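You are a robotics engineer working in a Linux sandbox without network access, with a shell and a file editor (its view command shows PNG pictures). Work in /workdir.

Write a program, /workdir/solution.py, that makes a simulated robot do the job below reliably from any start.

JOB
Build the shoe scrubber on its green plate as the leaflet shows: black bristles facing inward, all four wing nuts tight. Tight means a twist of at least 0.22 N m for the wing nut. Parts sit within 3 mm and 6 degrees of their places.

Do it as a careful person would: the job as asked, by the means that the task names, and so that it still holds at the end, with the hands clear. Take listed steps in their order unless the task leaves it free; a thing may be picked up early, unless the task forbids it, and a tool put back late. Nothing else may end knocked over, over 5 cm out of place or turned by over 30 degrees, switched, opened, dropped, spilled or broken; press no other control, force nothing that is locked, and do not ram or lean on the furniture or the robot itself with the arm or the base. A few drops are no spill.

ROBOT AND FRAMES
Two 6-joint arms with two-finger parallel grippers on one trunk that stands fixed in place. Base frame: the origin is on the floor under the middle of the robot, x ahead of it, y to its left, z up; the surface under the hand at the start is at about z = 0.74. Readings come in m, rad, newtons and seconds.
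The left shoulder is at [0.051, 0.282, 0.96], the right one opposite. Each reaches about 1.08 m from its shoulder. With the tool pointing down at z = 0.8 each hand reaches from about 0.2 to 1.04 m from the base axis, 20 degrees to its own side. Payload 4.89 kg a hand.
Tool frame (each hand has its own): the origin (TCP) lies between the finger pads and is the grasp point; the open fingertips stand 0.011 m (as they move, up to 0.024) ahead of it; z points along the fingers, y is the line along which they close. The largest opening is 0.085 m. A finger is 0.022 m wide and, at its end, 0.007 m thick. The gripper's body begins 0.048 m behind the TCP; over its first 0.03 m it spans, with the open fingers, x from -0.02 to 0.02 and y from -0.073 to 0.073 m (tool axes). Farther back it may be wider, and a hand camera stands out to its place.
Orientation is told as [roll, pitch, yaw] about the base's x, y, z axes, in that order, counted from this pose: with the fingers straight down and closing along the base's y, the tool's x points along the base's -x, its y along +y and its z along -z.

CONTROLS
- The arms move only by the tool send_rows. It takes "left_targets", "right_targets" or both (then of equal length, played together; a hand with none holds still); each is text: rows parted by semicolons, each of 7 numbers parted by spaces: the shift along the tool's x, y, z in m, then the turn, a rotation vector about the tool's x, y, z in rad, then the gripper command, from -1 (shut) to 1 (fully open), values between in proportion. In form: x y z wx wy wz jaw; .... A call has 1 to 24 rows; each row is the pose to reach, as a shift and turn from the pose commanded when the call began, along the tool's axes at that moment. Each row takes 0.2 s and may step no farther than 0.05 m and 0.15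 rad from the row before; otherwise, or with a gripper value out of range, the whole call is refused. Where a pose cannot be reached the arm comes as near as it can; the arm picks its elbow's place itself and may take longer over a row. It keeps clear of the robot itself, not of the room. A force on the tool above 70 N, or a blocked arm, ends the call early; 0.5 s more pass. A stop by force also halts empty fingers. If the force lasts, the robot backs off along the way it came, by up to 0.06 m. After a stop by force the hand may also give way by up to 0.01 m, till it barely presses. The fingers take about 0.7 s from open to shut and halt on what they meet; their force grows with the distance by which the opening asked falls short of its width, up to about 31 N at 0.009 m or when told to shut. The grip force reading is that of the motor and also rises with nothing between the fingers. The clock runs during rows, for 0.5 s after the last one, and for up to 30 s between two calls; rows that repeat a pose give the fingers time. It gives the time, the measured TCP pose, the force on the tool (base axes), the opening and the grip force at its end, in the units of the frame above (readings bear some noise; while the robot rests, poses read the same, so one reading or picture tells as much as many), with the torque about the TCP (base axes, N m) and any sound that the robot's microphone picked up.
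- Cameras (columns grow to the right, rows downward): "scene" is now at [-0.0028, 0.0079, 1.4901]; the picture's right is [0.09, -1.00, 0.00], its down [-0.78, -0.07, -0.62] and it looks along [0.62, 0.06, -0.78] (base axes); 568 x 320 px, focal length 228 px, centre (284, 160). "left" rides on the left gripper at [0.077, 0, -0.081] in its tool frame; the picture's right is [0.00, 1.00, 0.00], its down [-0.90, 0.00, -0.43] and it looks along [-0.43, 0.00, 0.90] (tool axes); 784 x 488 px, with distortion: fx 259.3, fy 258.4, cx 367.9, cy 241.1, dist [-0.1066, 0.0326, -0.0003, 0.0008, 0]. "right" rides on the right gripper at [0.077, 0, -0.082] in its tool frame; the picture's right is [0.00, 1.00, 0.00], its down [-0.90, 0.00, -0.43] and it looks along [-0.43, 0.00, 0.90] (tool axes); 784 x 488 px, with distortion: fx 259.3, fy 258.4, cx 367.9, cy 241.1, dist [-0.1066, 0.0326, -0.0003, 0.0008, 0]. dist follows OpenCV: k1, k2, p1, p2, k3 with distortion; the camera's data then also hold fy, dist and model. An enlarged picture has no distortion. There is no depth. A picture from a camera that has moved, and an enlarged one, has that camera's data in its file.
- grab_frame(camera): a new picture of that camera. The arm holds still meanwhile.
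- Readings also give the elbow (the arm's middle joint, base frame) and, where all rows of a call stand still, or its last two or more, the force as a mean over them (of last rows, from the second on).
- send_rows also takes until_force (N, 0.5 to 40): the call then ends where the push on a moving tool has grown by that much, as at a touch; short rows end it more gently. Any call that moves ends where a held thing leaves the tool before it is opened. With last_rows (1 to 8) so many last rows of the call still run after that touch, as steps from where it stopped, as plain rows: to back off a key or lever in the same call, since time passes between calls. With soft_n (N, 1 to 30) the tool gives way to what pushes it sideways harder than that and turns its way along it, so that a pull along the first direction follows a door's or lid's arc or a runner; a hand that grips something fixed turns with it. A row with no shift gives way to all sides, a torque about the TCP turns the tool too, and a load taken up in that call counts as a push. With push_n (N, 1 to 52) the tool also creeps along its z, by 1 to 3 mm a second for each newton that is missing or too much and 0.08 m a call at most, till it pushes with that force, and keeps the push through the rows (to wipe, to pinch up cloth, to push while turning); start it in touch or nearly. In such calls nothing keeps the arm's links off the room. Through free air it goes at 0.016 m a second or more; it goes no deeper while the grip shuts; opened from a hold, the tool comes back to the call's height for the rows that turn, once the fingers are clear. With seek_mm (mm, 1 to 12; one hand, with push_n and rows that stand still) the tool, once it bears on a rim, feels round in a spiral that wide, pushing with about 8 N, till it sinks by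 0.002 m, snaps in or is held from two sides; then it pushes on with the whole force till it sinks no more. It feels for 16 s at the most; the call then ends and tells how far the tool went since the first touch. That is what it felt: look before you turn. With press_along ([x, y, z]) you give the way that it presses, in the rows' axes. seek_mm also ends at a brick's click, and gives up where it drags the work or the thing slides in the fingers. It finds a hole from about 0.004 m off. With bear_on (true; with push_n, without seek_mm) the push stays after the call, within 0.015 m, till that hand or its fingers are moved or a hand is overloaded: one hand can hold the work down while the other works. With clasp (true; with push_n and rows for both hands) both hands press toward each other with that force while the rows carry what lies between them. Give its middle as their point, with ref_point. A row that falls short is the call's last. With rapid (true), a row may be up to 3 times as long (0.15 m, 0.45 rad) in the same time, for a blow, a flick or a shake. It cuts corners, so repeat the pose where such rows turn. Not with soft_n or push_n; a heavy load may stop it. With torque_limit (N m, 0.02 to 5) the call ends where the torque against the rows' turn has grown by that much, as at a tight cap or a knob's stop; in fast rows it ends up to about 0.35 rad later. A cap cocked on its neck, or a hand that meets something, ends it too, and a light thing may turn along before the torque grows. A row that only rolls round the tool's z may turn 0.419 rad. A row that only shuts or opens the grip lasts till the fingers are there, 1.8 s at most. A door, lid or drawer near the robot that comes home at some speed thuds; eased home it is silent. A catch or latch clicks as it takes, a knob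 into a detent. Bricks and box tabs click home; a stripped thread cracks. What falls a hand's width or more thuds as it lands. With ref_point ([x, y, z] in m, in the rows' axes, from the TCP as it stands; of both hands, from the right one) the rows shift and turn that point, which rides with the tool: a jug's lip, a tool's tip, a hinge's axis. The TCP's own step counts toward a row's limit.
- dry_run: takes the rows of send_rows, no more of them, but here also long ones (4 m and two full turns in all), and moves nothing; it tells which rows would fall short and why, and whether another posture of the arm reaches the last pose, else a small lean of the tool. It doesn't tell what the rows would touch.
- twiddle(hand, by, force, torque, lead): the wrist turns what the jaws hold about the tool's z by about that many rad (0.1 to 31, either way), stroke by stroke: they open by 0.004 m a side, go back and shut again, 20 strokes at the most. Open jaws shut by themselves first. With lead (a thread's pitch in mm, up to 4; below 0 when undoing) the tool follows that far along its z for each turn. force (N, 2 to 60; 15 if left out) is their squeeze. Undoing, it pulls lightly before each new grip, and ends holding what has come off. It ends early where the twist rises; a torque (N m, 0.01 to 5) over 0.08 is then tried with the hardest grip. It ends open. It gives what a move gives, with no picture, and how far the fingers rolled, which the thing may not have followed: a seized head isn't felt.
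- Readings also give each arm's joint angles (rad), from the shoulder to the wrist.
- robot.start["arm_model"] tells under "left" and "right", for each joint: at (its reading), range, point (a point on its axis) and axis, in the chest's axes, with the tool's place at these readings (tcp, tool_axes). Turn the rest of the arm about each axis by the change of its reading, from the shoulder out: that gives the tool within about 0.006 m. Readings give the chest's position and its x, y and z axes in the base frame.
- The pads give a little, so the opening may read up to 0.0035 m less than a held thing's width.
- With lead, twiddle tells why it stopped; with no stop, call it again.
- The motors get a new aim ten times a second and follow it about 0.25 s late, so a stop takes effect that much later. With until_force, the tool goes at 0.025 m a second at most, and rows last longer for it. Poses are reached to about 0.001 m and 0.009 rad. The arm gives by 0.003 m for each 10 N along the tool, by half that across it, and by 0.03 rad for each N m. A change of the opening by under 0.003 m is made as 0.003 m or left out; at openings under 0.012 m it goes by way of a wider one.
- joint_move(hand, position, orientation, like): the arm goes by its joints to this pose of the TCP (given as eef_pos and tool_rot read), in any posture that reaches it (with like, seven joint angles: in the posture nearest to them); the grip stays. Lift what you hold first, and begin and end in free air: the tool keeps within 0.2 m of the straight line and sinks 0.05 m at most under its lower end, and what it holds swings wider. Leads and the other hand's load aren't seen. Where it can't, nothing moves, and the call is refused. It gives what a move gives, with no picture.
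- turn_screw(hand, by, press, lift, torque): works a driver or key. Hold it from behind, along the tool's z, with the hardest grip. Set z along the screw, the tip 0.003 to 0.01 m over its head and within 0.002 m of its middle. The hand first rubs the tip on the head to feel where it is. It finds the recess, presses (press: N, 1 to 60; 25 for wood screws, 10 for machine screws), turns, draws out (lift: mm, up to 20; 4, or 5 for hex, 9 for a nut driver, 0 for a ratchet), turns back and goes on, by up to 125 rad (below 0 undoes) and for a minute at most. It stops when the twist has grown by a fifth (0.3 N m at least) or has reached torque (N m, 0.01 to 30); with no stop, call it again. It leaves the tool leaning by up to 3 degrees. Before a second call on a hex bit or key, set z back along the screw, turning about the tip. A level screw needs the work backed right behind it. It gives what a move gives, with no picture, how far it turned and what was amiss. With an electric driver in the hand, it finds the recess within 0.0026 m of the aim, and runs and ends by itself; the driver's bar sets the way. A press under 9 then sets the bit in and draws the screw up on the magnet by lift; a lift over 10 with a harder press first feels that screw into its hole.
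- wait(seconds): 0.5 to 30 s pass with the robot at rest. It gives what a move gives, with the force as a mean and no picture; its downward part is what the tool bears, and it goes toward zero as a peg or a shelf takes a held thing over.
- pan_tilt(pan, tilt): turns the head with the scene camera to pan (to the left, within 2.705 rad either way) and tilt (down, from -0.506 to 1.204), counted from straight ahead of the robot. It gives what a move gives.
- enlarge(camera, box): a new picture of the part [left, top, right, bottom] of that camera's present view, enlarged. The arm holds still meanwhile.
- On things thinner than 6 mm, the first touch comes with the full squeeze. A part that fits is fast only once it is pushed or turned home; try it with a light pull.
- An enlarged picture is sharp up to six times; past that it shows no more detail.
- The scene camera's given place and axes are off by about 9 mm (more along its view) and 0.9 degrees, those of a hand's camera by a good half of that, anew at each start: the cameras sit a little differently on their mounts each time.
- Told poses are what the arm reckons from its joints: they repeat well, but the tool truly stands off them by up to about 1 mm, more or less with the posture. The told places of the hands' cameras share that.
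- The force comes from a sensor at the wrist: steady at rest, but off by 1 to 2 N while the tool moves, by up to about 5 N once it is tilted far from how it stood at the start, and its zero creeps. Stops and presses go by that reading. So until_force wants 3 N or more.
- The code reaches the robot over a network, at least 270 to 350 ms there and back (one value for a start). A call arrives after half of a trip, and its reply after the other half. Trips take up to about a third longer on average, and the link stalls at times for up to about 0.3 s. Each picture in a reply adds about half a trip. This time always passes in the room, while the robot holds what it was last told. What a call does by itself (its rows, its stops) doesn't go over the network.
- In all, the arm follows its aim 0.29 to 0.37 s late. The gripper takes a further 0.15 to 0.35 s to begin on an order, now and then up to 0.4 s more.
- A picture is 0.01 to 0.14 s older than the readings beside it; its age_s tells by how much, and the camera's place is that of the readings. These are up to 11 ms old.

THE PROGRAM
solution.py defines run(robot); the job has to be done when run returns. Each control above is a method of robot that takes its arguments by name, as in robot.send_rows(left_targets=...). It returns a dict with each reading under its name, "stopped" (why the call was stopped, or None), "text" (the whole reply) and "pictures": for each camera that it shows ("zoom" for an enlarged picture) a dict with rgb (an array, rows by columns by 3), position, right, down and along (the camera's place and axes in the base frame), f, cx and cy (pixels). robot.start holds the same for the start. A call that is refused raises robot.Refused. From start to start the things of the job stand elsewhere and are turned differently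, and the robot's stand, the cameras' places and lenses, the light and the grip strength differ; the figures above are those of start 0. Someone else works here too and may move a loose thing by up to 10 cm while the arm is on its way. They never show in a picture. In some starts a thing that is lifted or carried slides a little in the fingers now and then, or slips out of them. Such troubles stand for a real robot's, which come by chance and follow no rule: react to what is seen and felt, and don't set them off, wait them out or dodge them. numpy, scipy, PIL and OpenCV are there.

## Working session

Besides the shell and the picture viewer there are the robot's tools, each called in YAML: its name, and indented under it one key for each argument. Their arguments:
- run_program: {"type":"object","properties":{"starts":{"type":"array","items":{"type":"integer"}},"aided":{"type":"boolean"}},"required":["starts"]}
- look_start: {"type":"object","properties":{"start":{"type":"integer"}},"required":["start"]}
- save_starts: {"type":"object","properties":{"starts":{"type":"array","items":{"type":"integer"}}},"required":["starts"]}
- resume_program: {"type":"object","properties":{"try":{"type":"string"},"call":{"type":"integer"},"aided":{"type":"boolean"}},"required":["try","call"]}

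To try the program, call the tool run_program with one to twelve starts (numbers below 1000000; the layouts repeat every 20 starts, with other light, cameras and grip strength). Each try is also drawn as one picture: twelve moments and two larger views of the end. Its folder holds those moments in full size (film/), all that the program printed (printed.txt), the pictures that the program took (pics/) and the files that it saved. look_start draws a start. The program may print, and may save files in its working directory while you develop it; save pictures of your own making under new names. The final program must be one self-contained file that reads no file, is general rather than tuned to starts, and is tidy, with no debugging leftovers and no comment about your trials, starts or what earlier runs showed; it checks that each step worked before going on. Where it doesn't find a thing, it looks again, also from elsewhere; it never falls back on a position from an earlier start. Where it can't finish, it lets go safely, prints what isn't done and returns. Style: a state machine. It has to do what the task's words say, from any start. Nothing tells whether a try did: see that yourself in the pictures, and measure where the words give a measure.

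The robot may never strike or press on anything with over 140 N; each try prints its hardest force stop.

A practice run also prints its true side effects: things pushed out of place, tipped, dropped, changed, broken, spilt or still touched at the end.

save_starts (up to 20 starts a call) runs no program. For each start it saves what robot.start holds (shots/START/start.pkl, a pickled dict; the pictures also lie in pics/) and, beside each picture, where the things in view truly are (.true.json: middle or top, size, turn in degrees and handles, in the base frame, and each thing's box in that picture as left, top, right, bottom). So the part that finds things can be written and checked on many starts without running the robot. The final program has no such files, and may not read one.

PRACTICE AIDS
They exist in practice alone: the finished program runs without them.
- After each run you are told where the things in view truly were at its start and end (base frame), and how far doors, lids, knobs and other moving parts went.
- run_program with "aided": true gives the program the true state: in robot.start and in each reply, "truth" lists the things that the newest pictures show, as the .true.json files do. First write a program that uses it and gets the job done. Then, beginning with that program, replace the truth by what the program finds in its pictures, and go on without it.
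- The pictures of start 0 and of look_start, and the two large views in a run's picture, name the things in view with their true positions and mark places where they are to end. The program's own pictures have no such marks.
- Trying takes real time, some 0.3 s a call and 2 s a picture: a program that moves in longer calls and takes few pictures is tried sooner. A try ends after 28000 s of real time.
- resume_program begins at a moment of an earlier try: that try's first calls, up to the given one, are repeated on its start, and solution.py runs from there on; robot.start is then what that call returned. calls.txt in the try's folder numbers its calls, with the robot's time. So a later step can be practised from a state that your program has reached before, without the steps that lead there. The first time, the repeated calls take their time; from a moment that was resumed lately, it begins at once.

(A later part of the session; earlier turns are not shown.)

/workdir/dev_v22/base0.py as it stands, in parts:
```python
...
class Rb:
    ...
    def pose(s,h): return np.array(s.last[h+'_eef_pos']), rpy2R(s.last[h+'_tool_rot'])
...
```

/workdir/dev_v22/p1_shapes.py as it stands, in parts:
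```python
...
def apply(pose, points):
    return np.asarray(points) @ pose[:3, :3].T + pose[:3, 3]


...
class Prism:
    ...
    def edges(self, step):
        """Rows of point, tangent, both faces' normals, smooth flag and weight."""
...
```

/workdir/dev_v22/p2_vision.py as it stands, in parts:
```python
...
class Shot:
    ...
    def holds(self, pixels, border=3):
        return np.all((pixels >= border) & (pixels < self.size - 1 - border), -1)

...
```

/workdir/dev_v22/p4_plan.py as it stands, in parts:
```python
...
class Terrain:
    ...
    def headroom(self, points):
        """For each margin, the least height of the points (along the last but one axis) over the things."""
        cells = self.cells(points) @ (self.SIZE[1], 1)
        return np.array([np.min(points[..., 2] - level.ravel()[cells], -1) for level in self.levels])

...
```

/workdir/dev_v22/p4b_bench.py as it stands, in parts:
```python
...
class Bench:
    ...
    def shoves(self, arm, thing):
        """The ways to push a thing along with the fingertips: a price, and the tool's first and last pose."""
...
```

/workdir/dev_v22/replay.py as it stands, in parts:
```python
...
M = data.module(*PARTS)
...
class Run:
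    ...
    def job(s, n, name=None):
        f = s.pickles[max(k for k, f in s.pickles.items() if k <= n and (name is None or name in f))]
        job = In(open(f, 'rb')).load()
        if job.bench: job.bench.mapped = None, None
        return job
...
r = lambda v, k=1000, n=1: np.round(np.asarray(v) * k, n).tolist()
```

run_program:
  starts: [60,61,63,64,67,68,71,73,74]
  aided: true

```text
start 60: the program ran to its end; ended at 1993 s after 841 calls; force stops 0; side effects: none; picture: runs/026_start60/film.png
truly, at the start (base frame, m): green scrubber plate middle [0.612, 0.112, 0.789], turned -92.0 degrees; red bottom brush middle [0.672, 0.282, 0.769], turned -90.0 degrees; red bottom brush middle [0.672, 0.346, 0.769], turned -90.0 degrees; red bottom brush middle [0.672, 0.41, 0.769], turned -90.0 degrees; scraper bar middle [0.708, 0.513, 0.765], turned 21.0 degrees; black side brush middle [0.672, -0.08, 0.764], turned -90.0 degrees; scraper bar middle [0.67, -0.27, 0.766], turned 0.0 degrees; black side brush middle [0.671, -0.188, 0.764], turned 75.0 degrees; spacer sleeve middle [0.359, 0.348, 0.755], turned -157.0 degrees; spacer sleeve middle [0.473, 0.358, 0.755], turned 9.0 degrees; spacer sleeve middle [0.466, 0.313, 0.755], turned -103.0 degrees; spacer sleeve middle [0.535, 0.394, 0.764], turned -105.0 degrees; wing nut middle [0.495, -0.203, 0.748], turned 13.0 degrees; wing nut middle [0.474, -0.14, 0.748], turned 91.0 degrees; wing nut middle [0.527, -0.327, 0.748], turned 149.0 degrees; wing nut middle [0.449, -0.258, 0.748], turned 109.0 degrees
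truly, at the end (base frame, m): green scrubber plate middle [0.612, 0.112, 0.789], turned -92.0 degrees; red bottom brush middle [0.615, 0.162, 0.77], turned -92.0 degrees; red bottom brush middle [0.612, 0.112, 0.77], turned -92.0 degrees; red bottom brush middle [0.61, 0.062, 0.77], turned -92.0 degrees; scraper bar middle [0.529, 0.115, 0.775], turned -92.0 degrees; black side brush middle [0.616, 0.192, 0.807], turned -92.0 degrees; scraper bar middle [0.695, 0.109, 0.775], turned -92.0 degrees; black side brush middle [0.609, 0.032, 0.807], turned 88.0 degrees; spacer sleeve middle [0.532, 0.208, 0.777], turned -114.0 degrees; spacer sleeve middle [0.692, 0.016, 0.777], turned -69.0 degrees; spacer sleeve middle [0.525, 0.022, 0.777], turned -142.0 degrees; spacer sleeve middle [0.698, 0.201, 0.777], turned 177.0 degrees; wing nut middle [0.532, 0.208, 0.833], turned -33.0 degrees; wing nut middle [0.526, 0.022, 0.833], turned 50.0 degrees; wing nut middle [0.692, 0.016, 0.833], turned 179.0 degrees; wing nut middle [0.698, 0.202, 0.833], turned 155.0 degrees
red brush built in
red brush built in
red brush built in
pick: there is no free way for the left arm
pick: the scraper bar has moved
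scraper bar built in
scraper bar built in
sleeve built in
sleeve built in
sleeve built in
sleeve built in
side brush built in
side brush built in
wing nut built in
wing nut built in
wing nut built in
wing nut built in
The shoe scrubber is built.

start 61: the program ran to its end; ended at 2126 s after 877 calls; force stops 0; side effects: none; picture: runs/026_start61/film.png
truly, at the start (base frame, m): green scrubber plate middle [0.61, 0.006, 0.789], turned -91.0 degrees; red bottom brush middle [0.683, 0.193, 0.769], turned -85.0 degrees; red bottom brush middle [0.678, 0.257, 0.769], turned -85.0 degrees; red bottom brush middle [0.673, 0.321, 0.769], turned -85.0 degrees; scraper bar middle [0.665, 0.39, 0.766], turned 5.0 degrees; black side brush middle [0.672, -0.179, 0.764], turned -90.0 degrees; scraper bar middle [0.76, -0.431, 0.746], turned -179.0 degrees; black side brush middle [0.715, -0.28, 0.764], turned 107.0 degrees; spacer sleeve middle [0.523, 0.283, 0.764], turned 166.0 degrees; spacer sleeve middle [0.409, 0.184, 0.755], turned 164.0 degrees; spacer sleeve middle [0.409, 0.263, 0.755], turned -107.0 degrees; spacer sleeve middle [0.469, 0.313, 0.755], turned -5.0 degrees; wing nut middle [0.49, -0.205, 0.748], turned -32.0 degrees; wing nut middle [0.449, -0.29, 0.748], turned -168.0 degrees; wing nut middle [0.518, -0.424, 0.748], turned -146.0 degrees; wing nut middle [0.471, -0.364, 0.748], turned 108.0 degrees
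truly, at the end (base frame, m): green scrubber plate middle [0.61, 0.006, 0.789], turned -91.0 degrees; red bottom brush middle [0.609, -0.044, 0.77], turned -92.0 degrees; red bottom brush middle [0.61, 0.006, 0.77], turned -92.0 degrees; red bottom brush middle [0.611, 0.055, 0.77], turned -91.0 degrees; scraper bar middle [0.527, 0.008, 0.775], turned -91.0 degrees; black side brush middle [0.612, 0.086, 0.807], turned -91.0 degrees; scraper bar middle [0.692, 0.004, 0.775], turned 89.0 degrees; black side brush middle [0.607, -0.073, 0.807], turned 89.0 degrees; spacer sleeve middle [0.695, 0.097, 0.777], turned 150.0 degrees; spacer sleeve middle [0.528, 0.101, 0.777], turned 163.0 degrees; spacer sleeve middle [0.69, -0.089, 0.777], turned -140.0 degrees; spacer sleeve middle [0.525, -0.085, 0.777], turned -35.0 degrees; wing nut middle [0.524, -0.085, 0.833], turned 168.0 degrees; wing nut middle [0.695, 0.097, 0.833], turned -45.0 degrees; wing nut middle [0.69, -0.089, 0.833], turned -11.0 degrees; wing nut middle [0.529, 0.101, 0.833], turned 47.0 degrees
red brush built in
red brush built in
red brush built in
pick: the jaws did not shut on the scraper bar as they should
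scraper bar built in
scraper bar built in
sleeve built in
sleeve built in
sleeve built in
sleeve built in
side brush built in
side brush built in
wing nut built in
wing nut built in
wing nut built in
pick: the jaws did not shut on the wing nut as they should
wing nut built in
The shoe scrubber is built.

start 63: the program ran to its end; ended at 2231 s after 903 calls; force stops 0; side effects: none; picture: runs/026_start63/film.png
truly, at the start (base frame, m): green scrubber plate middle [0.636, 0.057, 0.789], turned -84.0 degrees; red bottom brush middle [0.672, 0.232, 0.769], turned -90.0 degrees; red bottom brush middle [0.672, 0.296, 0.769], turned -90.0 degrees; red bottom brush middle [0.672, 0.36, 0.769], turned -90.0 degrees; scraper bar middle [0.717, 0.404, 0.766], turned -1.0 degrees; black side brush middle [0.672, -0.13, 0.764], turned -90.0 degrees; scraper bar middle [0.765, -0.384, 0.746], turned 179.0 degrees; black side brush middle [0.672, -0.22, 0.764], turned -90.0 degrees; spacer sleeve middle [0.369, 0.276, 0.755], turned 131.0 degrees; spacer sleeve middle [0.57, 0.417, 0.764], turned 20.0 degrees; spacer sleeve middle [0.46, 0.308, 0.755], turned 137.0 degrees; spacer sleeve middle [0.534, 0.406, 0.764], turned -170.0 degrees; wing nut middle [0.44, -0.162, 0.748], turned 57.0 degrees; wing nut middle [0.458, -0.344, 0.748], turned 6.0 degrees; wing nut middle [0.493, -0.255, 0.748], turned 179.0 degrees; wing nut middle [0.457, -0.219, 0.748], turned -3.0 degrees
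truly, at the end (base frame, m): green scrubber plate middle [0.636, 0.057, 0.789], turned -84.0 degrees; red bottom brush middle [0.631, 0.107, 0.77], turned -84.0 degrees; red bottom brush middle [0.636, 0.056, 0.77], turned -84.0 degrees; red bottom brush middle [0.641, 0.007, 0.77], turned -84.0 degrees; scraper bar middle [0.553, 0.048, 0.775], turned -84.0 degrees; black side brush middle [0.644, -0.022, 0.807], turned 95.0 degrees; scraper bar middle [0.719, 0.065, 0.775], turned -84.0 degrees; black side brush middle [0.627, 0.136, 0.807], turned -85.0 degrees; spacer sleeve middle [0.728, -0.028, 0.777], turned 107.0 degrees; spacer sleeve middle [0.709, 0.158, 0.777], turned -4.0 degrees; spacer sleeve middle [0.563, -0.044, 0.777], turned 113.0 degrees; spacer sleeve middle [0.544, 0.141, 0.777], turned 104.0 degrees; wing nut middle [0.709, 0.157, 0.833], turned 145.0 degrees; wing nut middle [0.562, -0.044, 0.833], turned -8.0 degrees; wing nut middle [0.544, 0.141, 0.833], turned -40.0 degrees; wing nut middle [0.728, -0.028, 0.833], turned 173.0 degrees
red brush built in
red brush built in
red brush built in
scraper bar built in
hand_over: the other hand does not see the scraper bar
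hand_over: there is no free way for the left arm
scraper bar built in
sleeve built in
sleeve built in
sleeve built in
sleeve built in
side brush built in
side brush built in
wing nut built in
wing nut built in
wing nut built in
wing nut built in
The shoe scrubber is built.

start 64: the program ran to its end; ended at 2529 s after 1051 calls; force stops 0; side effects: none; picture: runs/026_start64/film.png
truly, at the start (base frame, m): green scrubber plate middle [0.696, 0.111, 0.789], turned -6.0 degrees; red bottom brush middle [0.822, 0.282, 0.769], turned -90.0 degrees; red bottom brush middle [0.822, 0.346, 0.769], turned -90.0 degrees; red bottom brush middle [0.822, 0.41, 0.769], turned -90.0 degrees; scraper bar middle [0.817, 0.465, 0.766], turned -177.0 degrees; black side brush middle [0.822, -0.08, 0.764], turned -90.0 degrees; scraper bar middle [0.821, -0.303, 0.765], turned -53.0 degrees; black side brush middle [0.915, -0.15, 0.764], turned -91.0 degrees; spacer sleeve middle [0.613, 0.285, 0.755], turned 89.0 degrees; spacer sleeve middle [0.657, 0.348, 0.764], turned 78.0 degrees; spacer sleeve middle [0.609, 0.337, 0.755], turned 79.0 degrees; spacer sleeve middle [0.556, 0.31, 0.755], turned -138.0 degrees; wing nut middle [0.628, -0.065, 0.748], turned -113.0 degrees; wing nut middle [0.624, -0.32, 0.748], turned 148.0 degrees; wing nut middle [0.585, -0.191, 0.748], turned 80.0 degrees; wing nut middle [0.618, -0.137, 0.748], turned -25.0 degrees
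truly, at the end (base frame, m): green scrubber plate middle [0.696, 0.112, 0.789], turned -6.0 degrees; red bottom brush middle [0.696, 0.111, 0.77], turned 174.0 degrees; red bottom brush middle [0.647, 0.117, 0.77], turned 174.0 degrees; red bottom brush middle [0.747, 0.106, 0.77], turned -6.0 degrees; scraper bar middle [0.705, 0.194, 0.775], turned 174.0 degrees; black side brush middle [0.618, 0.121, 0.807], turned -6.0 degrees; scraper bar middle [0.687, 0.029, 0.775], turned -6.0 degrees; black side brush middle [0.775, 0.103, 0.807], turned 174.0 degrees; spacer sleeve middle [0.798, 0.184, 0.777], turned 82.0 degrees; spacer sleeve middle [0.595, 0.039, 0.777], turned 56.0 degrees; spacer sleeve middle [0.613, 0.204, 0.777], turned 72.0 degrees; spacer sleeve middle [0.78, 0.019, 0.777], turned -160.0 degrees; wing nut middle [0.798, 0.184, 0.833], turned 150.0 degrees; wing nut middle [0.595, 0.039, 0.833], turned 132.0 degrees; wing nut middle [0.613, 0.204, 0.833], turned 129.0 degrees; wing nut middle [0.78, 0.019, 0.833], turned 178.0 degrees
pick: the red brush has moved
red brush built in
shove: there is no room to get at the red brush
inspect: the red brush is not where it was
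shove: there is no room to get at the red brush
shove: there is no room to get at the red brush
shove: there is no room to get at the red brush
red brush built in
insert: the red brush does not go home
red brush built in
scraper bar built in
scraper bar built in
sleeve built in
sleeve built in
sleeve built in
sleeve built in
side brush built in
side brush built in
wing nut built in
wing nut built in
wing nut built in
wing nut built in
The shoe scrubber is built.

start 67: the program ran to its end; ended at 2197 s after 908 calls; force stops 0; side effects: none; picture: runs/026_start67/film.png
truly, at the start (base frame, m): green scrubber plate middle [0.797, 0.059, 0.789], turned -87.0 degrees; red bottom brush middle [0.822, 0.232, 0.769], turned -90.0 degrees; red bottom brush middle [0.822, 0.296, 0.769], turned -90.0 degrees; red bottom brush middle [0.918, 0.347, 0.769], turned 86.0 degrees; scraper bar middle [0.863, 0.428, 0.766], turned 174.0 degrees; black side brush middle [0.822, -0.13, 0.764], turned -90.0 degrees; scraper bar middle [0.844, -0.33, 0.766], turned -155.0 degrees; black side brush middle [0.822, -0.22, 0.764], turned -90.0 degrees; spacer sleeve middle [0.715, 0.362, 0.764], turned -78.0 degrees; spacer sleeve middle [0.703, 0.402, 0.764], turned 110.0 degrees; spacer sleeve middle [0.589, 0.409, 0.755], turned -138.0 degrees; spacer sleeve middle [0.629, 0.434, 0.755], turned 178.0 degrees; wing nut middle [0.618, -0.238, 0.748], turned -178.0 degrees; wing nut middle [0.587, -0.138, 0.748], turned -114.0 degrees; wing nut middle [0.612, -0.196, 0.748], turned 29.0 degrees; wing nut middle [0.685, -0.231, 0.757], turned 15.0 degrees
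truly, at the end (base frame, m): green scrubber plate middle [0.768, 0.06, 0.789], turned -88.0 degrees; red bottom brush middle [0.77, 0.01, 0.77], turned -88.0 degrees; red bottom brush middle [0.766, 0.11, 0.77], turned -87.0 degrees; red bottom brush middle [0.768, 0.061, 0.77], turned 92.0 degrees; scraper bar middle [0.685, 0.056, 0.775], turned 92.0 degrees; black side brush middle [0.765, 0.139, 0.807], turned -88.0 degrees; scraper bar middle [0.852, 0.064, 0.775], turned -87.0 degrees; black side brush middle [0.773, -0.019, 0.807], turned 93.0 degrees; spacer sleeve middle [0.69, -0.036, 0.777], turned -48.0 degrees; spacer sleeve middle [0.856, -0.029, 0.777], turned 103.0 degrees; spacer sleeve middle [0.848, 0.157, 0.777], turned -154.0 degrees; spacer sleeve middle [0.682, 0.149, 0.777], turned 147.0 degrees; wing nut middle [0.855, -0.029, 0.833], turned 50.0 degrees; wing nut middle [0.681, 0.15, 0.833], turned -97.0 degrees; wing nut middle [0.689, -0.036, 0.833], turned -101.0 degrees; wing nut middle [0.847, 0.157, 0.833], turned 137.0 degrees
red brush built in
red brush built in
pick: the red brush has moved
red brush built in
scraper bar built in
scraper bar built in
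sleeve built in
sleeve built in
sleeve built in
insert: the sleeve does not go home
sleeve built in
side brush built in
side brush built in
wing nut built in
wing nut built in
wing nut built in
wing nut built in
The shoe scrubber is built.

start 68: the program ran to its end; ended at 2115 s after 831 calls; force stops 0; side effects: none; picture: runs/026_start68/film.png
truly, at the start (base frame, m): green scrubber plate middle [0.658, 0.005, 0.789], turned -84.0 degrees; red bottom brush middle [0.722, 0.182, 0.769], turned -90.0 degrees; red bottom brush middle [0.722, 0.246, 0.769], turned -90.0 degrees; red bottom brush middle [0.743, 0.337, 0.769], turned -89.0 degrees; scraper bar middle [0.72, 0.38, 0.766], turned 0.0 degrees; black side brush middle [0.722, -0.179, 0.764], turned -90.0 degrees; scraper bar middle [0.711, -0.389, 0.766], turned 33.0 degrees; black side brush middle [0.722, -0.269, 0.764], turned -90.0 degrees; spacer sleeve middle [0.534, 0.241, 0.749], turned 86.0 degrees; spacer sleeve middle [0.53, 0.31, 0.749], turned -87.0 degrees; spacer sleeve middle [0.44, 0.356, 0.755], turned -113.0 degrees; spacer sleeve middle [0.389, 0.203, 0.755], turned 20.0 degrees; wing nut middle [0.529, -0.205, 0.748], turned 3.0 degrees; wing nut middle [0.5, -0.253, 0.748], turned -121.0 degrees; wing nut middle [0.518, -0.428, 0.748], turned -17.0 degrees; wing nut middle [0.582, -0.39, 0.757], turned 172.0 degrees
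truly, at the end (base frame, m): green scrubber plate middle [0.658, 0.005, 0.789], turned -84.0 degrees; red bottom brush middle [0.664, -0.045, 0.77], turned -84.0 degrees; red bottom brush middle [0.653, 0.055, 0.77], turned -84.0 degrees; red bottom brush middle [0.658, 0.005, 0.77], turned -84.0 degrees; scraper bar middle [0.576, -0.004, 0.775], turned 96.0 degrees; black side brush middle [0.667, -0.074, 0.807], turned 96.0 degrees; scraper bar middle [0.741, 0.014, 0.775], turned 96.0 degrees; black side brush middle [0.65, 0.085, 0.807], turned -84.0 degrees; spacer sleeve middle [0.586, -0.096, 0.777], turned 59.0 degrees; spacer sleeve middle [0.751, -0.078, 0.777], turned -77.0 degrees; spacer sleeve middle [0.566, 0.088, 0.777], turned -151.0 degrees; spacer sleeve middle [0.731, 0.106, 0.777], turned 25.0 degrees; wing nut middle [0.751, -0.078, 0.833], turned 175.0 degrees; wing nut middle [0.565, 0.089, 0.833], turned -50.0 degrees; wing nut middle [0.73, 0.106, 0.833], turned 147.0 degrees; wing nut middle [0.585, -0.096, 0.833], turned 176.0 degrees
red brush built in
red brush built in
red brush built in
scraper bar built in
scraper bar built in
sleeve built in
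sleeve built in
sleeve built in
sleeve built in
side brush built in
side brush built in
wing nut built in
wing nut built in
wing nut built in
wing nut built in
The shoe scrubber is built.

start 71: the program ran to its end; ended at 1819 s after 762 calls; force stops 0; side effects: none; picture: runs/026_start71/film.png
truly, at the start (base frame, m): green scrubber plate middle [0.757, -0.009, 0.789], turned -179.0 degrees; red bottom brush middle [0.801, 0.155, 0.769], turned -100.0 degrees; red bottom brush middle [0.772, 0.237, 0.769], turned -91.0 degrees; red bottom brush middle [0.773, 0.301, 0.769], turned -91.0 degrees; scraper bar middle [0.844, 0.392, 0.766], turned -162.0 degrees; black side brush middle [0.772, -0.18, 0.764], turned -90.0 degrees; scraper bar middle [0.8, -0.357, 0.766], turned 161.0 degrees; black side brush middle [0.772, -0.27, 0.764], turned -90.0 degrees; spacer sleeve middle [0.618, 0.37, 0.764], turned 179.0 degrees; spacer sleeve middle [0.505, 0.198, 0.755], turned -58.0 degrees; spacer sleeve middle [0.585, 0.221, 0.749], turned 93.0 degrees; spacer sleeve middle [0.496, 0.26, 0.755], turned 92.0 degrees; wing nut middle [0.562, -0.253, 0.748], turned -87.0 degrees; wing nut middle [0.62, -0.189, 0.757], turned 18.0 degrees; wing nut middle [0.606, -0.43, 0.748], turned -90.0 degrees; wing nut middle [0.572, -0.374, 0.748], turned 65.0 degrees
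truly, at the end (base frame, m): green scrubber plate middle [0.757, -0.009, 0.789], turned -179.0 degrees; red bottom brush middle [0.757, -0.009, 0.77], turned -179.0 degrees; red bottom brush middle [0.807, -0.008, 0.77], turned -179.0 degrees; red bottom brush middle [0.707, -0.01, 0.77], turned -179.0 degrees; scraper bar middle [0.755, 0.074, 0.775], turned -179.0 degrees; black side brush middle [0.836, -0.008, 0.807], turned -179.0 degrees; scraper bar middle [0.759, -0.092, 0.775], turned -179.0 degrees; black side brush middle [0.677, -0.01, 0.807], turned 1.0 degrees; spacer sleeve middle [0.663, 0.072, 0.777], turned 134.0 degrees; spacer sleeve middle [0.848, 0.077, 0.777], turned -56.0 degrees; spacer sleeve middle [0.852, -0.09, 0.777], turned 69.0 degrees; spacer sleeve middle [0.666, -0.094, 0.777], turned 63.0 degrees; wing nut middle [0.662, 0.072, 0.833], turned -37.0 degrees; wing nut middle [0.848, 0.076, 0.833], turned 135.0 degrees; wing nut middle [0.851, -0.09, 0.833], turned -10.0 degrees; wing nut middle [0.666, -0.094, 0.833], turned -12.0 degrees
red brush built in
red brush built in
red brush built in
scraper bar built in
scraper bar built in
sleeve built in
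sleeve built in
sleeve built in
sleeve built in
side brush built in
side brush built in
wing nut built in
wing nut built in
wing nut built in
wing nut built in
The shoe scrubber is built.

start 73: the program ran to its end; ended at 2022 s after 836 calls; force stops 0; side effects: none; picture: runs/026_start73/film.png
truly, at the start (base frame, m): green scrubber plate middle [0.702, 0.144, 0.789], turned -89.0 degrees; red bottom brush middle [0.756, 0.312, 0.769], turned -85.0 degrees; red bottom brush middle [0.722, 0.396, 0.769], turned -90.0 degrees; red bottom brush middle [0.722, 0.46, 0.769], turned -90.0 degrees; scraper bar middle [0.816, 0.544, 0.766], turned -9.0 degrees; black side brush middle [0.722, -0.03, 0.764], turned -90.0 degrees; scraper bar middle [0.645, -0.21, 0.766], turned 170.0 degrees; black side brush middle [0.722, -0.12, 0.764], turned -90.0 degrees; spacer sleeve middle [0.492, 0.496, 0.755], turned 176.0 degrees; spacer sleeve middle [0.456, 0.456, 0.755], turned -171.0 degrees; spacer sleeve middle [0.525, 0.41, 0.749], turned -76.0 degrees; spacer sleeve middle [0.58, 0.44, 0.764], turned 6.0 degrees; wing nut middle [0.486, 0.005, 0.748], turned -178.0 degrees; wing nut middle [0.521, -0.119, 0.748], turned -64.0 degrees; wing nut middle [0.578, -0.069, 0.757], turned 94.0 degrees; wing nut middle [0.575, -0.266, 0.748], turned 169.0 degrees
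truly, at the end (base frame, m): green scrubber plate middle [0.702, 0.144, 0.789], turned -89.0 degrees; red bottom brush middle [0.703, 0.094, 0.77], turned -89.0 degrees; red bottom brush middle [0.701, 0.195, 0.77], turned -89.0 degrees; red bottom brush middle [0.702, 0.145, 0.77], turned -89.0 degrees; scraper bar middle [0.619, 0.143, 0.775], turned -89.0 degrees; black side brush middle [0.701, 0.223, 0.807], turned -89.0 degrees; scraper bar middle [0.786, 0.146, 0.775], turned 91.0 degrees; black side brush middle [0.704, 0.064, 0.807], turned 91.0 degrees; spacer sleeve middle [0.783, 0.238, 0.777], turned 149.0 degrees; spacer sleeve middle [0.618, 0.236, 0.777], turned 160.0 degrees; spacer sleeve middle [0.786, 0.052, 0.777], turned -141.0 degrees; spacer sleeve middle [0.621, 0.049, 0.777], turned -65.0 degrees; wing nut middle [0.621, 0.05, 0.833], turned 127.0 degrees; wing nut middle [0.618, 0.236, 0.833], turned -99.0 degrees; wing nut middle [0.783, 0.239, 0.833], turned -24.0 degrees; wing nut middle [0.787, 0.053, 0.833], turned -101.0 degrees
locate: the table and the leaflet are not made out
red brush built in
red brush built in
red brush built in
scraper bar built in
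scraper bar built in
sleeve built in
sleeve built in
sleeve built in
sleeve built in
side brush built in
side brush built in
wing nut built in
wing nut built in
wing nut built in
inspect: the wing nut is not where it was
wing nut built in
The shoe scrubber is built.

start 74: the program ran to its end; ended at 1887 s after 810 calls; force stops 0; side effects: none; picture: runs/026_start74/film.png
truly, at the start (base frame, m): green scrubber plate middle [0.588, 0.0, 0.789], turned -92.0 degrees; red bottom brush middle [0.622, 0.182, 0.769], turned -90.0 degrees; red bottom brush middle [0.622, 0.246, 0.769], turned -90.0 degrees; red bottom brush middle [0.622, 0.31, 0.769], turned -90.0 degrees; scraper bar middle [0.562, 0.386, 0.766], turned -1.0 degrees; black side brush middle [0.622, -0.179, 0.764], turned -90.0 degrees; scraper bar middle [0.648, -0.385, 0.766], turned -16.0 degrees; black side brush middle [0.622, -0.269, 0.764], turned -90.0 degrees; spacer sleeve middle [0.494, 0.325, 0.764], turned 27.0 degrees; spacer sleeve middle [0.309, 0.182, 0.755], turned 21.0 degrees; spacer sleeve middle [0.367, 0.195, 0.755], turned -140.0 degrees; spacer sleeve middle [0.471, 0.263, 0.764], turned 40.0 degrees; wing nut middle [0.486, -0.227, 0.757], turned -28.0 degrees; wing nut middle [0.48, -0.417, 0.748], turned -4.0 degrees; wing nut middle [0.395, -0.214, 0.748], turned 68.0 degrees; wing nut middle [0.422, -0.302, 0.748], turned -156.0 degrees
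truly, at the end (base frame, m): green scrubber plate middle [0.588, 0.0, 0.789], turned -92.0 degrees; red bottom brush middle [0.59, 0.05, 0.77], turned -92.0 degrees; red bottom brush middle [0.587, -0.05, 0.77], turned -92.0 degrees; red bottom brush middle [0.588, 0.0, 0.77], turned -92.0 degrees; scraper bar middle [0.671, -0.003, 0.775], turned -92.0 degrees; black side brush middle [0.591, 0.08, 0.807], turned -92.0 degrees; scraper bar middle [0.505, 0.002, 0.775], turned 88.0 degrees; black side brush middle [0.586, -0.079, 0.807], turned 88.0 degrees; spacer sleeve middle [0.674, 0.09, 0.777], turned -4.0 degrees; spacer sleeve middle [0.502, -0.091, 0.777], turned -158.0 degrees; spacer sleeve middle [0.508, 0.096, 0.777], turned 40.0 degrees; wing nut middle [0.508, 0.095, 0.833], turned -135.0 degrees; wing nut middle [0.674, 0.09, 0.833], turned -133.0 degrees; wing nut middle [0.668, -0.096, 0.833], turned -134.0 degrees; wing nut middle [0.502, -0.091, 0.833], turned 5.0 degrees
red brush built in
red brush built in
red brush built in
insert: stopped in row 5 (right hand): the held thing left the tool; the commanded pose is now the measured one
scraper bar built in
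scraper bar built in
sleeve built in
sleeve built in
sleeve built in
sleeve built in
side brush built in
side brush built in
wing nut built in
wing nut built in
wing nut built in
wing nut built in
The shoe scrubber is built.
```

```bash
cd /workdir; cp -r dev dev_v22; cd dev; cat stats.py | head -30; python stats.py 026 2>&1 | tail -40
```

```text
"""Per insertion: kind, arm and where each attempt ended (mm above the seat)."""
import sys, re, glob, collections
tot = collections.defaultdict(lambda: [0, 0, 0])
for f in sorted(sum((glob.glob('/workdir/runs/%s*/log.txt' % a) for a in sys.argv[1:]), [])):
    text = open(f).read(); out = []
    blocks = re.split(r'\n(?=[a-z_]+ #)', text); kind = arm = None
    for b in blocks:
        for m in re.finditer(r'plan (.*?) \[.*?price \S+ (left|right)', b): kind, arm = m.groups()
        if b.startswith('insert'):
            att = []
            for a in b.split('  held ')[1:]:
                z = [abs(float(v)) for v in re.findall(r'feel from \[[^]]*\] to \[[^,]*, [^,]*, ([^,]*),', a)]
                att.append(('%.0f' % z[0] if z else '?') + ('s' if 'seek_mm' in a else ''))
            bad = 'TROUBLE' in b
            if att: tot[kind][0] += len(att); tot[kind][1] += not bad; tot[kind][2] += len(att) == 1 and not bad
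            out.append('%s%s:%s%s' % (kind.split()[0][:3], arm[0].upper(), ','.join(att), '!' * bad))
    print(f.split('/')[3][4:], ' '.join(out))
print({k: 'attempts %d done %d first %d' % tuple(v) for k, v in tot.items()})
start60 redL:5 redL:5 redL:5 scrL:3 scrL:66,4 sleL:79s sleL:4 sleL:78s sleL:4 sidR:4 sidL:4 winL:19s winR:12 winR:12 winL:16
start61 redL:5 redL:5 redL:5 scrL:4 scrR:4 sleL:4 sleL:79s sleL:4 sleL:5 sidR:4 sidR:32,4 winL:19s winR:12 winR:12 winR:12
start63 redL:5 redL:5 redL:5 scrL:3 scrR:4 sleL:4 sleL:4 sleL:61 sleL:5 sidR:4 sidR:4 winR:12 winL:12 winR:12 winL:19s
start64 redL:5 redL:5 redL:10,9,8,16,10,11! redL:4 scrL:5 scrR:4 sleL:48 sleL:4 sleL:5 sleL:5 sidR:4 sidL:3 winL:19s winL:18s winR:12 winL:12
start67 redL:5 redL:5 redL:5 scrL:57 scrR:55,3 sleL:4 sleL:29 sleL:4 sleL:64s,?! sleR:5 sidR:4 sidR:4 winL:19s winR:12 winR:12 winL:12
start68 redL:5 redL:5 redL:5 scrL:3 scrR:3 sleL:4 sleL:4 sleR:4 sleR:4 sidR:4 sidR:4 winR:19s winL:19s winL:19s winR:19s
start71 redL:5 redL:5 redL:4 scrR:4 scrL:4 sleL:5 sleL:4 sleL:4 sleR:4 sidR:4 sidR:4 winR:19s winL:20s winR:12 winL:12
start73 redL:5 redL:5 redL:5 scrL:66,4 scrL:4 sleL:78s sleL:4 sleL:4 sleL:4 sidL:4 sidR:4 winL:11 winL:12 winL:11 winL:12
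start74 redL:5 redL:5 redL:5 scrR:! scrR:66,64 scrL:56 sleL:4 sleL:5 sleR:4 sleR:61 sidR:32,4 sidR:4 winR:12 winR:12 winL:12 winR:18s
{'red brush': 'attempts 33 done 27 first 27', 'scraper bar': 'attempts 22 done 18 first 14', 'sleeve': 'attempts 38 done 36 first 36', 'side brush': 'attempts 20 done 18 first 16', 'wing nut': 'attempts 36 done 36 first 36'}
```

View /workdir/runs/026_start67/film.png

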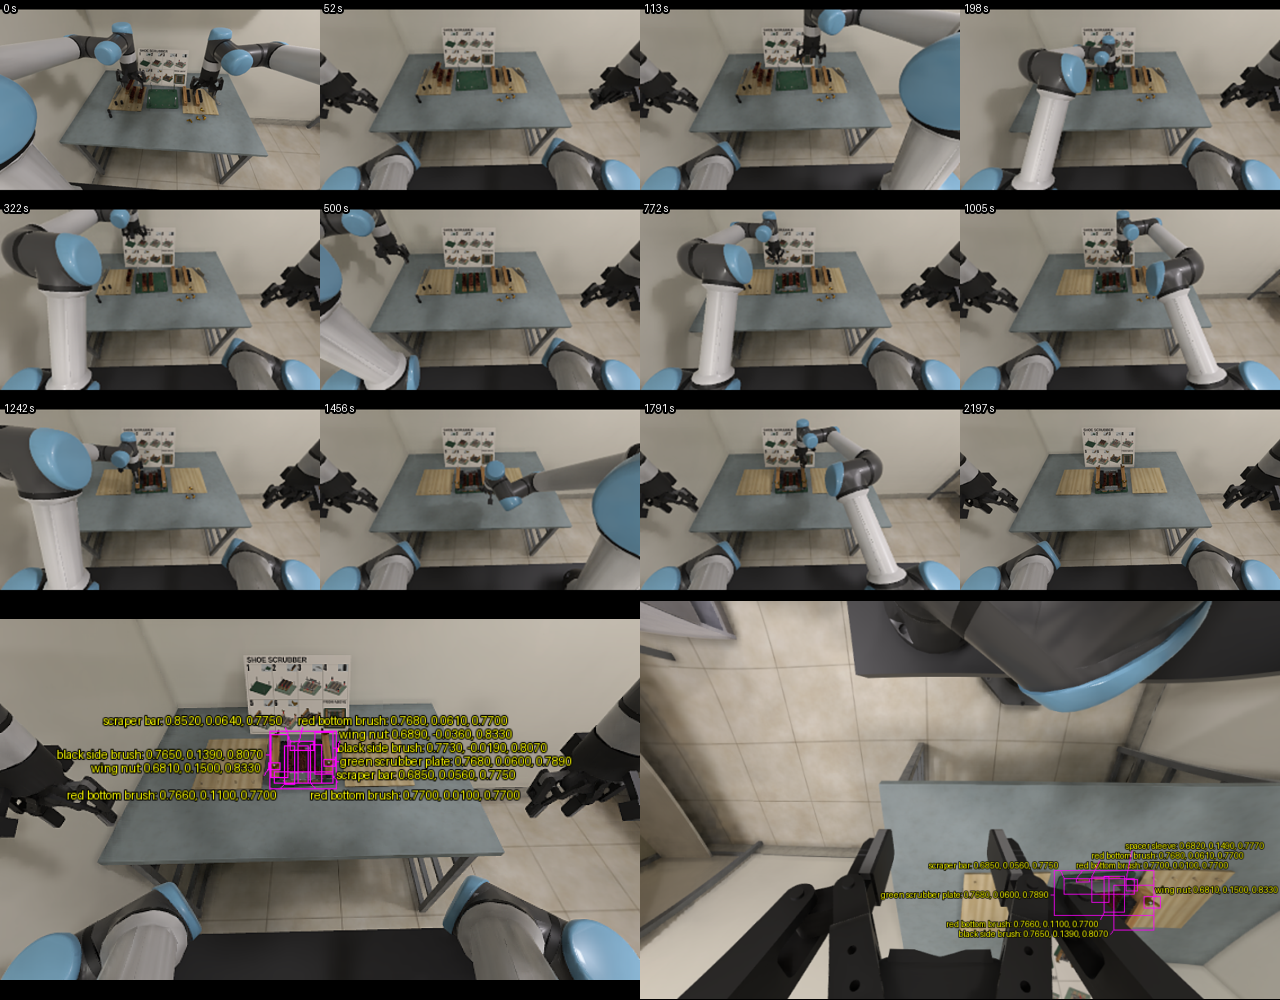

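```bash
cd /workdir; f=runs/026_start64/log.txt; grep -n "TROUBLE" $f; awk 'NR>=1' $f | cut -c1-170 | grep -v "plate share\|jaws \|^    \(wing\|sleeve\|side\|tray\|scraper\)\|feel from" | sed -n 8,150p
```

```text
48:  TROUBLE the red brush has moved
107:  TROUBLE there is no room to get at the red brush
147:  TROUBLE the red brush is not where it was
181:  TROUBLE there is no room to get at the red brush
215:  TROUBLE there is no room to get at the red brush
249:  TROUBLE there is no room to get at the red brush
345:  TROUBLE the red brush does not go home
  seam -0.87
  seam -0.42
  seam 0.0
  calibrate 6 fix [0.9, 3.0, 2.1, 3.8, -1.1, -1.3] [696.3, 111.4, 740.5, 0.0, 0.0, 3035.5] misfit 0.2
survey #37 t=84 cpu=3 mem=192
  room {'right': -506.0, 'left': 714.0, 'front': 382.0, 'back': 1166.0, 'foot': 958.0, 'leaflet': [-186.0, 346.0]}
    plate at [697.0, 111.0, 788.0] tilt 0 err [1.0, 0.2, -1.3] true tilt 0
    red brush at [823.0, 410.0, 769.0] tilt 0 err [0.5, -0.5, 0.2] true tilt 0
    red brush at [822.0, 345.0, 769.0] tilt 0 err [0.5, -0.7, 0.3] true tilt 0
    red brush at [823.0, 282.0, 770.0] tilt 0 err [0.6, -0.2, 0.6] true tilt 0
choose #56 t=125 cpu=34 mem=329
  plan red brush [823.0, 410.0, 769.0] price 1.4 left  tool z [0.0, 0.0, -1.0] lean 0
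  plan red brush [822.0, 345.0, 769.0] price 2.4 left  tool z [0.0, 0.0, -1.0] lean 0
  plan red brush [823.0, 282.0, 770.0] price 2.3 left  tool z [0.0, 0.0, -1.0] lean 0
inspect #56 t=125 cpu=35 mem=329
  examine red brush q 0.85 moved 0.7 at [823.0, 409.0, 770.0] tilt 0 err [0.8, -0.5, 0.8] true tilt 0
  plan red brush [823.0, 409.0, 770.0] price 2.3 left  tool z [0.0, 0.0, -1.0] lean 0
pick #61 t=168 cpu=36 mem=329
  settle red brush q 0.07 moved [-0.1, -0.2, -0.0] at [823.0, 409.0, 770.0] tilt 0 err [36.7, 21.2, 0.8] true tilt 0
  TROUBLE the red brush has moved
recover #65 t=177 cpu=37 mem=329
choose #70 t=186 cpu=37 mem=329
survey #70 t=186 cpu=37 mem=329
  room {'right': -506.0, 'left': 714.0, 'front': 382.0, 'back': 1166.0, 'foot': 958.0, 'leaflet': [-186.0, 346.0]}
    plate at [697.0, 111.0, 788.0] tilt 0 err [1.0, 0.2, -1.3] true tilt 0
    red brush at [823.0, 346.0, 769.0] tilt 0 err [0.7, -0.5, 0.2] true tilt 0
    red brush at [823.0, 282.0, 769.0] tilt 0 err [0.6, -0.2, 0.3] true tilt 0
    red brush at [786.0, 387.0, 769.0] tilt 0 err [0.4, -0.7, 0.1] true tilt 0
choose #87 t=218 cpu=40 mem=329
  plan red brush [823.0, 346.0, 769.0] price inf
  plan red brush [823.0, 282.0, 769.0] price 2.4 left  tool z [0.0, 0.0, -1.0] lean 0
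  plan red brush [786.0, 387.0, 769.0] price inf
inspect #87 t=218 cpu=41 mem=329
  examine red brush q 0.82 moved 0.7 at [823.0, 282.0, 770.0] tilt 0 err [0.7, -0.0, 0.9] true tilt 0
  plan red brush [823.0, 282.0, 770.0] price 2.3 left  tool z [0.0, -0.0, -1.0] lean 0
pick #92 t=234 cpu=42 mem=329
  settle red brush q 0.75 moved [0.1, 0.3, -0.0] at [823.0, 282.0, 770.0] tilt 0 err [0.7, 0.3, 0.9] true tilt 0
carry #100 t=252 cpu=43 mem=329
insert #100 t=252 cpu=43 mem=329
  held True share 0.91 off [0.2, 0.3, -0.1, 2.2, -4.1, 2.5] w 32.0 at [668.0, 115.0, 882.0] tilt 0 err [0.8, 0.4, 0.3] true tilt 0
verify #109 t=271 cpu=43 mem=329
  settle red brush q 0.81 moved [-0.4, 0.3, -0.0] at [697.0, 111.0, 771.0] tilt 1 err [0.6, 0.2, 0.6] true tilt 0
choose #112 t=279 cpu=43 mem=329
  plan red brush [823.0, 346.0, 769.0] price inf
  plan red brush [786.0, 387.0, 769.0] price inf
inspect #112 t=279 cpu=44 mem=329
  examine red brush q 0.90 moved 1.0 at [823.0, 346.0, 769.0] tilt 0 err [0.7, 0.5, 0.5] true tilt 0
  plan red brush [823.0, 346.0, 769.0] price inf
shove #116 t=290 cpu=46 mem=329
  TROUBLE there is no room to get at the red brush
recover #116 t=290 cpu=46 mem=329
choose #121 t=300 cpu=46 mem=329
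survey #121 t=300 cpu=46 mem=329
  room {'right': -506.0, 'left': 714.0, 'front': 382.0, 'back': 1166.0, 'foot': 958.0, 'leaflet': [-186.0, 346.0]}
    plate at [697.0, 111.0, 788.0] tilt 0 err [1.0, 0.2, -1.3] true tilt 0
    red brush at [697.0, 111.0, 770.0] tilt 0 err [1.0, 0.2, -0.0] true tilt 0
    red brush at [823.0, 346.0, 769.0] tilt 0 err [0.8, 0.2, 0.1] true tilt 0
    red brush at [786.0, 387.0, 769.0] tilt 0 err [0.2, -0.6, 0.2] true tilt 0
choose #138 t=332 cpu=49 mem=329
  plan red brush [823.0, 346.0, 769.0] price inf
  plan red brush [786.0, 387.0, 769.0] price inf
inspect #138 t=332 cpu=50 mem=329
  examine red brush q 0.83 moved 0.6 at [786.0, 387.0, 770.0] tilt 0 err [0.4, -0.8, 0.7] true tilt 0
  plan red brush [786.0, 387.0, 770.0] price inf
shove #143 t=349 cpu=51 mem=329
inspect #148 t=367 cpu=51 mem=329
  examine red brush q 0.47 moved 8.8 at [836.0, 390.0, 767.0] tilt 0 err [14.6, 0.5, -1.8] true tilt 0
  TROUBLE the red brush is not where it was
recover #153 t=376 cpu=53 mem=329
choose #158 t=386 cpu=53 mem=329
survey #158 t=386 cpu=53 mem=329
  room {'right': -506.0, 'left': 714.0, 'front': 382.0, 'back': 1166.0, 'foot': 958.0, 'leaflet': [-186.0, 346.0]}
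    plate at [697.0, 111.0, 788.0] tilt 0 err [1.0, 0.4, -1.3] true tilt 0
    red brush at [697.0, 111.0, 770.0] tilt 0 err [1.0, 0.4, -0.0] true tilt 0
    red brush at [823.0, 346.0, 769.0] tilt 0 err [1.0, -0.2, -0.1] true tilt 0
    red brush at [822.0, 389.0, 769.0] tilt 0 err [0.7, 0.1, -0.1] true tilt 0
choose #175 t=417 cpu=56 mem=329
  plan red brush [823.0, 346.0, 769.0] price inf
  plan red brush [822.0, 389.0, 769.0] price inf
inspect #175 t=417 cpu=57 mem=329
  examine red brush q 0.89 moved 1.0 at [822.0, 389.0, 770.0] tilt 0 err [0.8, -0.4, 0.8] true tilt 0
  plan red brush [822.0, 389.0, 770.0] price inf
shove #180 t=435 cpu=58 mem=329
  TROUBLE there is no room to get at the red brush
recover #180 t=435 cpu=58 mem=329
choose #185 t=445 cpu=58 mem=329
survey #185 t=445 cpu=58 mem=329
  room {'right': -506.0, 'left': 714.0, 'front': 382.0, 'back': 1166.0, 'foot': 958.0, 'leaflet': [-186.0, 346.0]}
    plate at [697.0, 111.0, 788.0] tilt 0 err [1.0, 0.2, -1.3] true tilt 0
    red brush at [697.0, 111.0, 770.0] tilt 0 err [1.0, 0.2, -0.0] true tilt 0
    red brush at [823.0, 346.0, 769.0] tilt 0 err [0.9, 0.4, -0.1] true tilt 0
    red brush at [822.0, 389.0, 769.0] tilt 0 err [0.6, -0.0, 0.1] true tilt 0
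choose #202 t=478 cpu=62 mem=331
  plan red brush [823.0, 346.0, 769.0] price inf
  plan red brush [822.0, 389.0, 769.0] price inf
inspect #202 t=478 cpu=62 mem=331
  examine red brush q 0.89 moved 0.7 at [823.0, 346.0, 770.0] tilt 0 err [0.7, 0.4, 0.5] true tilt 0
  plan red brush [823.0, 346.0, 770.0] price inf
shove #207 t=495 cpu=64 mem=331
  TROUBLE there is no room to get at the red brush
recover #207 t=495 cpu=64 mem=331
choose #212 t=505 cpu=64 mem=331
survey #212 t=505 cpu=64 mem=331
  room {'right': -506.0, 'left': 714.0, 'front': 382.0, 'back': 1166.0, 'foot': 958.0, 'leaflet': [-186.0, 346.0]}
    plate at [697.0, 111.0, 788.0] tilt 0 err [0.8, 0.3, -1.3] true tilt 0
    red brush at [697.0, 111.0, 770.0] tilt 0 err [0.8, 0.3, -0.0] true tilt 0
    red brush at [823.0, 347.0, 769.0] tilt 0 err [0.7, 0.8, 0.1] true tilt 0
    red brush at [822.0, 389.0, 769.0] tilt 0 err [0.5, -0.1, 0.2] true tilt 0
choose #229 t=537 cpu=67 mem=331
  plan red brush [823.0, 347.0, 769.0] price inf
  plan red brush [822.0, 389.0, 769.0] price inf
inspect #229 t=537 cpu=67 mem=331
  examine red brush q 0.89 moved 0.6 at [822.0, 389.0, 770.0] tilt 0 err [0.6, 0.3, 0.7] true tilt 0
  plan red brush [822.0, 389.0, 770.0] price inf
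shove #234 t=554 cpu=69 mem=331
  TROUBLE there is no room to get at the red brush
recover #234 t=554 cpu=69 mem=331
choose #239 t=563 cpu=69 mem=331
survey #239 t=563 cpu=69 mem=331
  room {'right': -506.0, 'left': 714.0, 'front': 382.0, 'back': 1166.0, 'foot': 958.0, 'leaflet': [-186.0, 346.0]}
    plate at [697.0, 111.0, 788.0] tilt 0 err [1.0, 0.2, -1.3] true tilt 0
    red brush at [697.0, 111.0, 770.0] tilt 0 err [1.0, 0.2, -0.0] true tilt 0
    red brush at [823.0, 346.0, 769.0] tilt 0 err [1.1, 0.2, -0.1] true tilt 0
    red brush at [822.0, 390.0, 769.0] tilt 0 err [1.0, 0.5, -0.5] true tilt 0
choose #256 t=595 cpu=72 mem=331
  plan red brush [823.0, 346.0, 769.0] price inf
  plan red brush [822.0, 390.0, 769.0] price inf
inspect #256 t=595 cpu=73 mem=331
  examine red brush q 0.91 moved 0.6 at [823.0, 346.0, 769.0] tilt 0 err [0.9, -0.1, 0.4] true tilt 0
  plan red brush [823.0, 346.0, 769.0] price 36.3 left  tool z [0.0, -0.0, -1.0] lean -0.3
pick #261 t=614 cpu=74 mem=331
  settle red brush q 0.87 moved [0.1, 0.3, -0.0] at [823.0, 346.0, 769.0] tilt 0 err [1.0, 0.2, 0.4] true tilt 0
carry #269 t=634 cpu=74 mem=331
insert #269 t=634 cpu=74 mem=331
  held True share 0.86 off [0.5, 0.0, 1.7, 1.7, 27.1, -5.1] w 32.8 at [676.0, 114.0, 883.0] tilt 1 err [-0.6, -0.2, -2.3] true tilt 6
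verify #278 t=654 cpu=75 mem=331
  settle red brush q 0.84 moved [-0.1, 0.3, -0.0] at [647.0, 117.0, 771.0] tilt 1 err [-0.1, -0.4, 1.0] true tilt 0
choose #281 t=661 cpu=75 mem=331
  plan red brush [822.0, 390.0, 769.0] price 11.4 left  tool z [-0.0, -0.0, -1.0] lean 0
inspect #281 t=661 cpu=75 mem=331
  examine red brush q 0.83 moved 2.7 at [822.0, 392.0, 769.0] tilt 0 err [0.6, 1.0, 0.5] true tilt 0
  plan red brush [822.0, 392.0, 769.0] price 11.3 left  tool z [0.0, -0.0, -1.0] lean 0
pick #285 t=673 cpu=77 mem=331
```

```bash
cd /workdir/dev; cat > t30.py <<'E'
from replay import *
import sys
R = Run('026_start64'); job = R.job(180, 'recover'); b = job.bench
for t in b.things: print(t.kind, r(t.middle,1000,0), r(np.degrees(np.arctan2(t.pose[1,0], t.pose[0,0])),1,0))
Z=M.Z
for thing in [t for t in job.loose if t.kind=='red brush']:
    print(r(thing.middle))
    terrain, points = b.terrain(thing), M.apply(thing.pose, thing.shape.edges[:, :3])
    for k, spin in enumerate(M.ALL_TURNS):
        steps = np.outer(np.linspace(0, M.SHOVE + 0.004, 17), spin[:3, 0])
        end, room = thing.middle + steps[-1], terrain.headroom(points + steps[:, None])[0]
        print(k*15, 'path', r(room.min()), r(room[0]), 'holds', b.room.holds(end))
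    for arm in job.arms: print([(round(p,1), r(e[:3,3]-s[:3,3],1000,0), r(s[2,3])) for p,s,e in b.shoves(arm, thing)])
E
python t30.py
```

```text
plate [697.0, 111.0, 788.0] 174.0
tray [793.0, 380.0, 750.0] 0.0
tray [793.0, -170.0, 750.0] -0.0
red brush [697.0, 111.0, 770.0] -96.0
side brush [823.0, -79.0, 763.0] -180.0
side brush [916.0, -149.0, 763.0] 179.0
red brush [823.0, 346.0, 769.0] -180.0
wing nut [586.0, -191.0, 748.0] 80.0
wing nut [626.0, -321.0, 748.0] 148.0
wing nut [629.0, -65.0, 747.0] -113.0
wing nut [619.0, -137.0, 747.0] -25.0
sleeve [614.0, 285.0, 754.0] -0.0
sleeve [557.0, 310.0, 754.0] 0.0
sleeve [610.0, 337.0, 754.0] -0.0
sleeve [658.0, 348.0, 763.0] -1.0
scraper bar [818.0, 465.0, 765.0] 3.0
scraper bar [822.0, -303.0, 764.0] 127.0
red brush [822.0, 389.0, 770.0] -180.0
[823.0, 345.8, 768.9]
0 path -0.0 -0.0 holds True
15 path -40.9 -0.0 holds True
30 path -40.9 -0.0 holds True
45 path -40.9 -0.0 holds True
60 path -40.9 -0.0 holds True
75 path -40.9 -0.0 holds True
90 path -40.9 -0.0 holds True
105 path -40.9 -0.0 holds True
120 path -40.9 -0.0 holds True
135 path -40.9 -0.0 holds True
150 path -40.9 -0.0 holds True
165 path -40.9 -0.0 holds True
180 path -28.9 -0.0 holds True
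195 path -28.9 -0.0 holds True
210 path -0.0 -0.0 holds True
225 path -12.0 -0.0 holds True
240 path -0.0 -0.0 holds True
255 path -0.0 -0.0 holds True
270 path -0.0 -0.0 holds True
285 path -0.0 -0.0 holds True
300 path -0.0 -0.0 holds True
315 path -0.0 -0.0 holds True
330 path -0.0 -0.0 holds True
345 path -0.0 -0.0 holds True
[(np.float64(inf), [64.0, 0.0, 0.0], 774.9), (np.float64(inf), [64.0, 0.0, 0.0], 774.9)]
[(np.float64(inf), [64.0, 0.0, 0.0], 774.9), (np.float64(inf), [64.0, 0.0, 0.0], 774.9)]
[821.8, 388.6, 769.8]
0 path 0.9 0.9 holds True
15 path 0.9 0.9 holds True
30 path 0.9 0.9 holds True
45 path 0.9 0.9 holds True
60 path -1.8 0.9 holds True
75 path -31.8 0.9 holds True
90 path -31.8 0.9 holds True
105 path -31.8 0.9 holds True
120 path -1.8 0.9 holds True
135 path -1.8 0.9 holds True
150 path -11.1 0.9 holds True
165 path -11.1 0.9 holds True
180 path 0.9 0.9 holds True
195 path -39.1 0.9 holds True
210 path -39.1 0.9 holds True
225 path -39.1 0.9 holds True
240 path -39.1 0.9 holds True
255 path -39.1 0.9 holds True
270 path -39.1 0.9 holds True
285 path -39.1 0.9 holds True
300 path -39.1 0.9 holds True
315 path -39.1 0.9 holds True
330 path -39.1 0.9 holds True
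345 path -39.1 0.9 holds True
[(np.float64(inf), [64.0, 0.0, 0.0], 774.9), (np.float64(inf), [64.0, 0.0, 0.0], 774.9), (np.float64(inf), [-64.0, 0.0, 0.0], 774.9), (np.float64(inf), [-64.0, 0.0, 0.0], 774.9)]
[(np.float64(inf), [64.0, 0.0, 0.0], 774.9), (np.float64(inf), [64.0, 0.0, 0.0], 774.9), (np.float64(inf), [-64.0, 0.0, 0.0], 774.9), (np.float64(inf), [-64.0, 0.0, 0.0], 774.9)]
```

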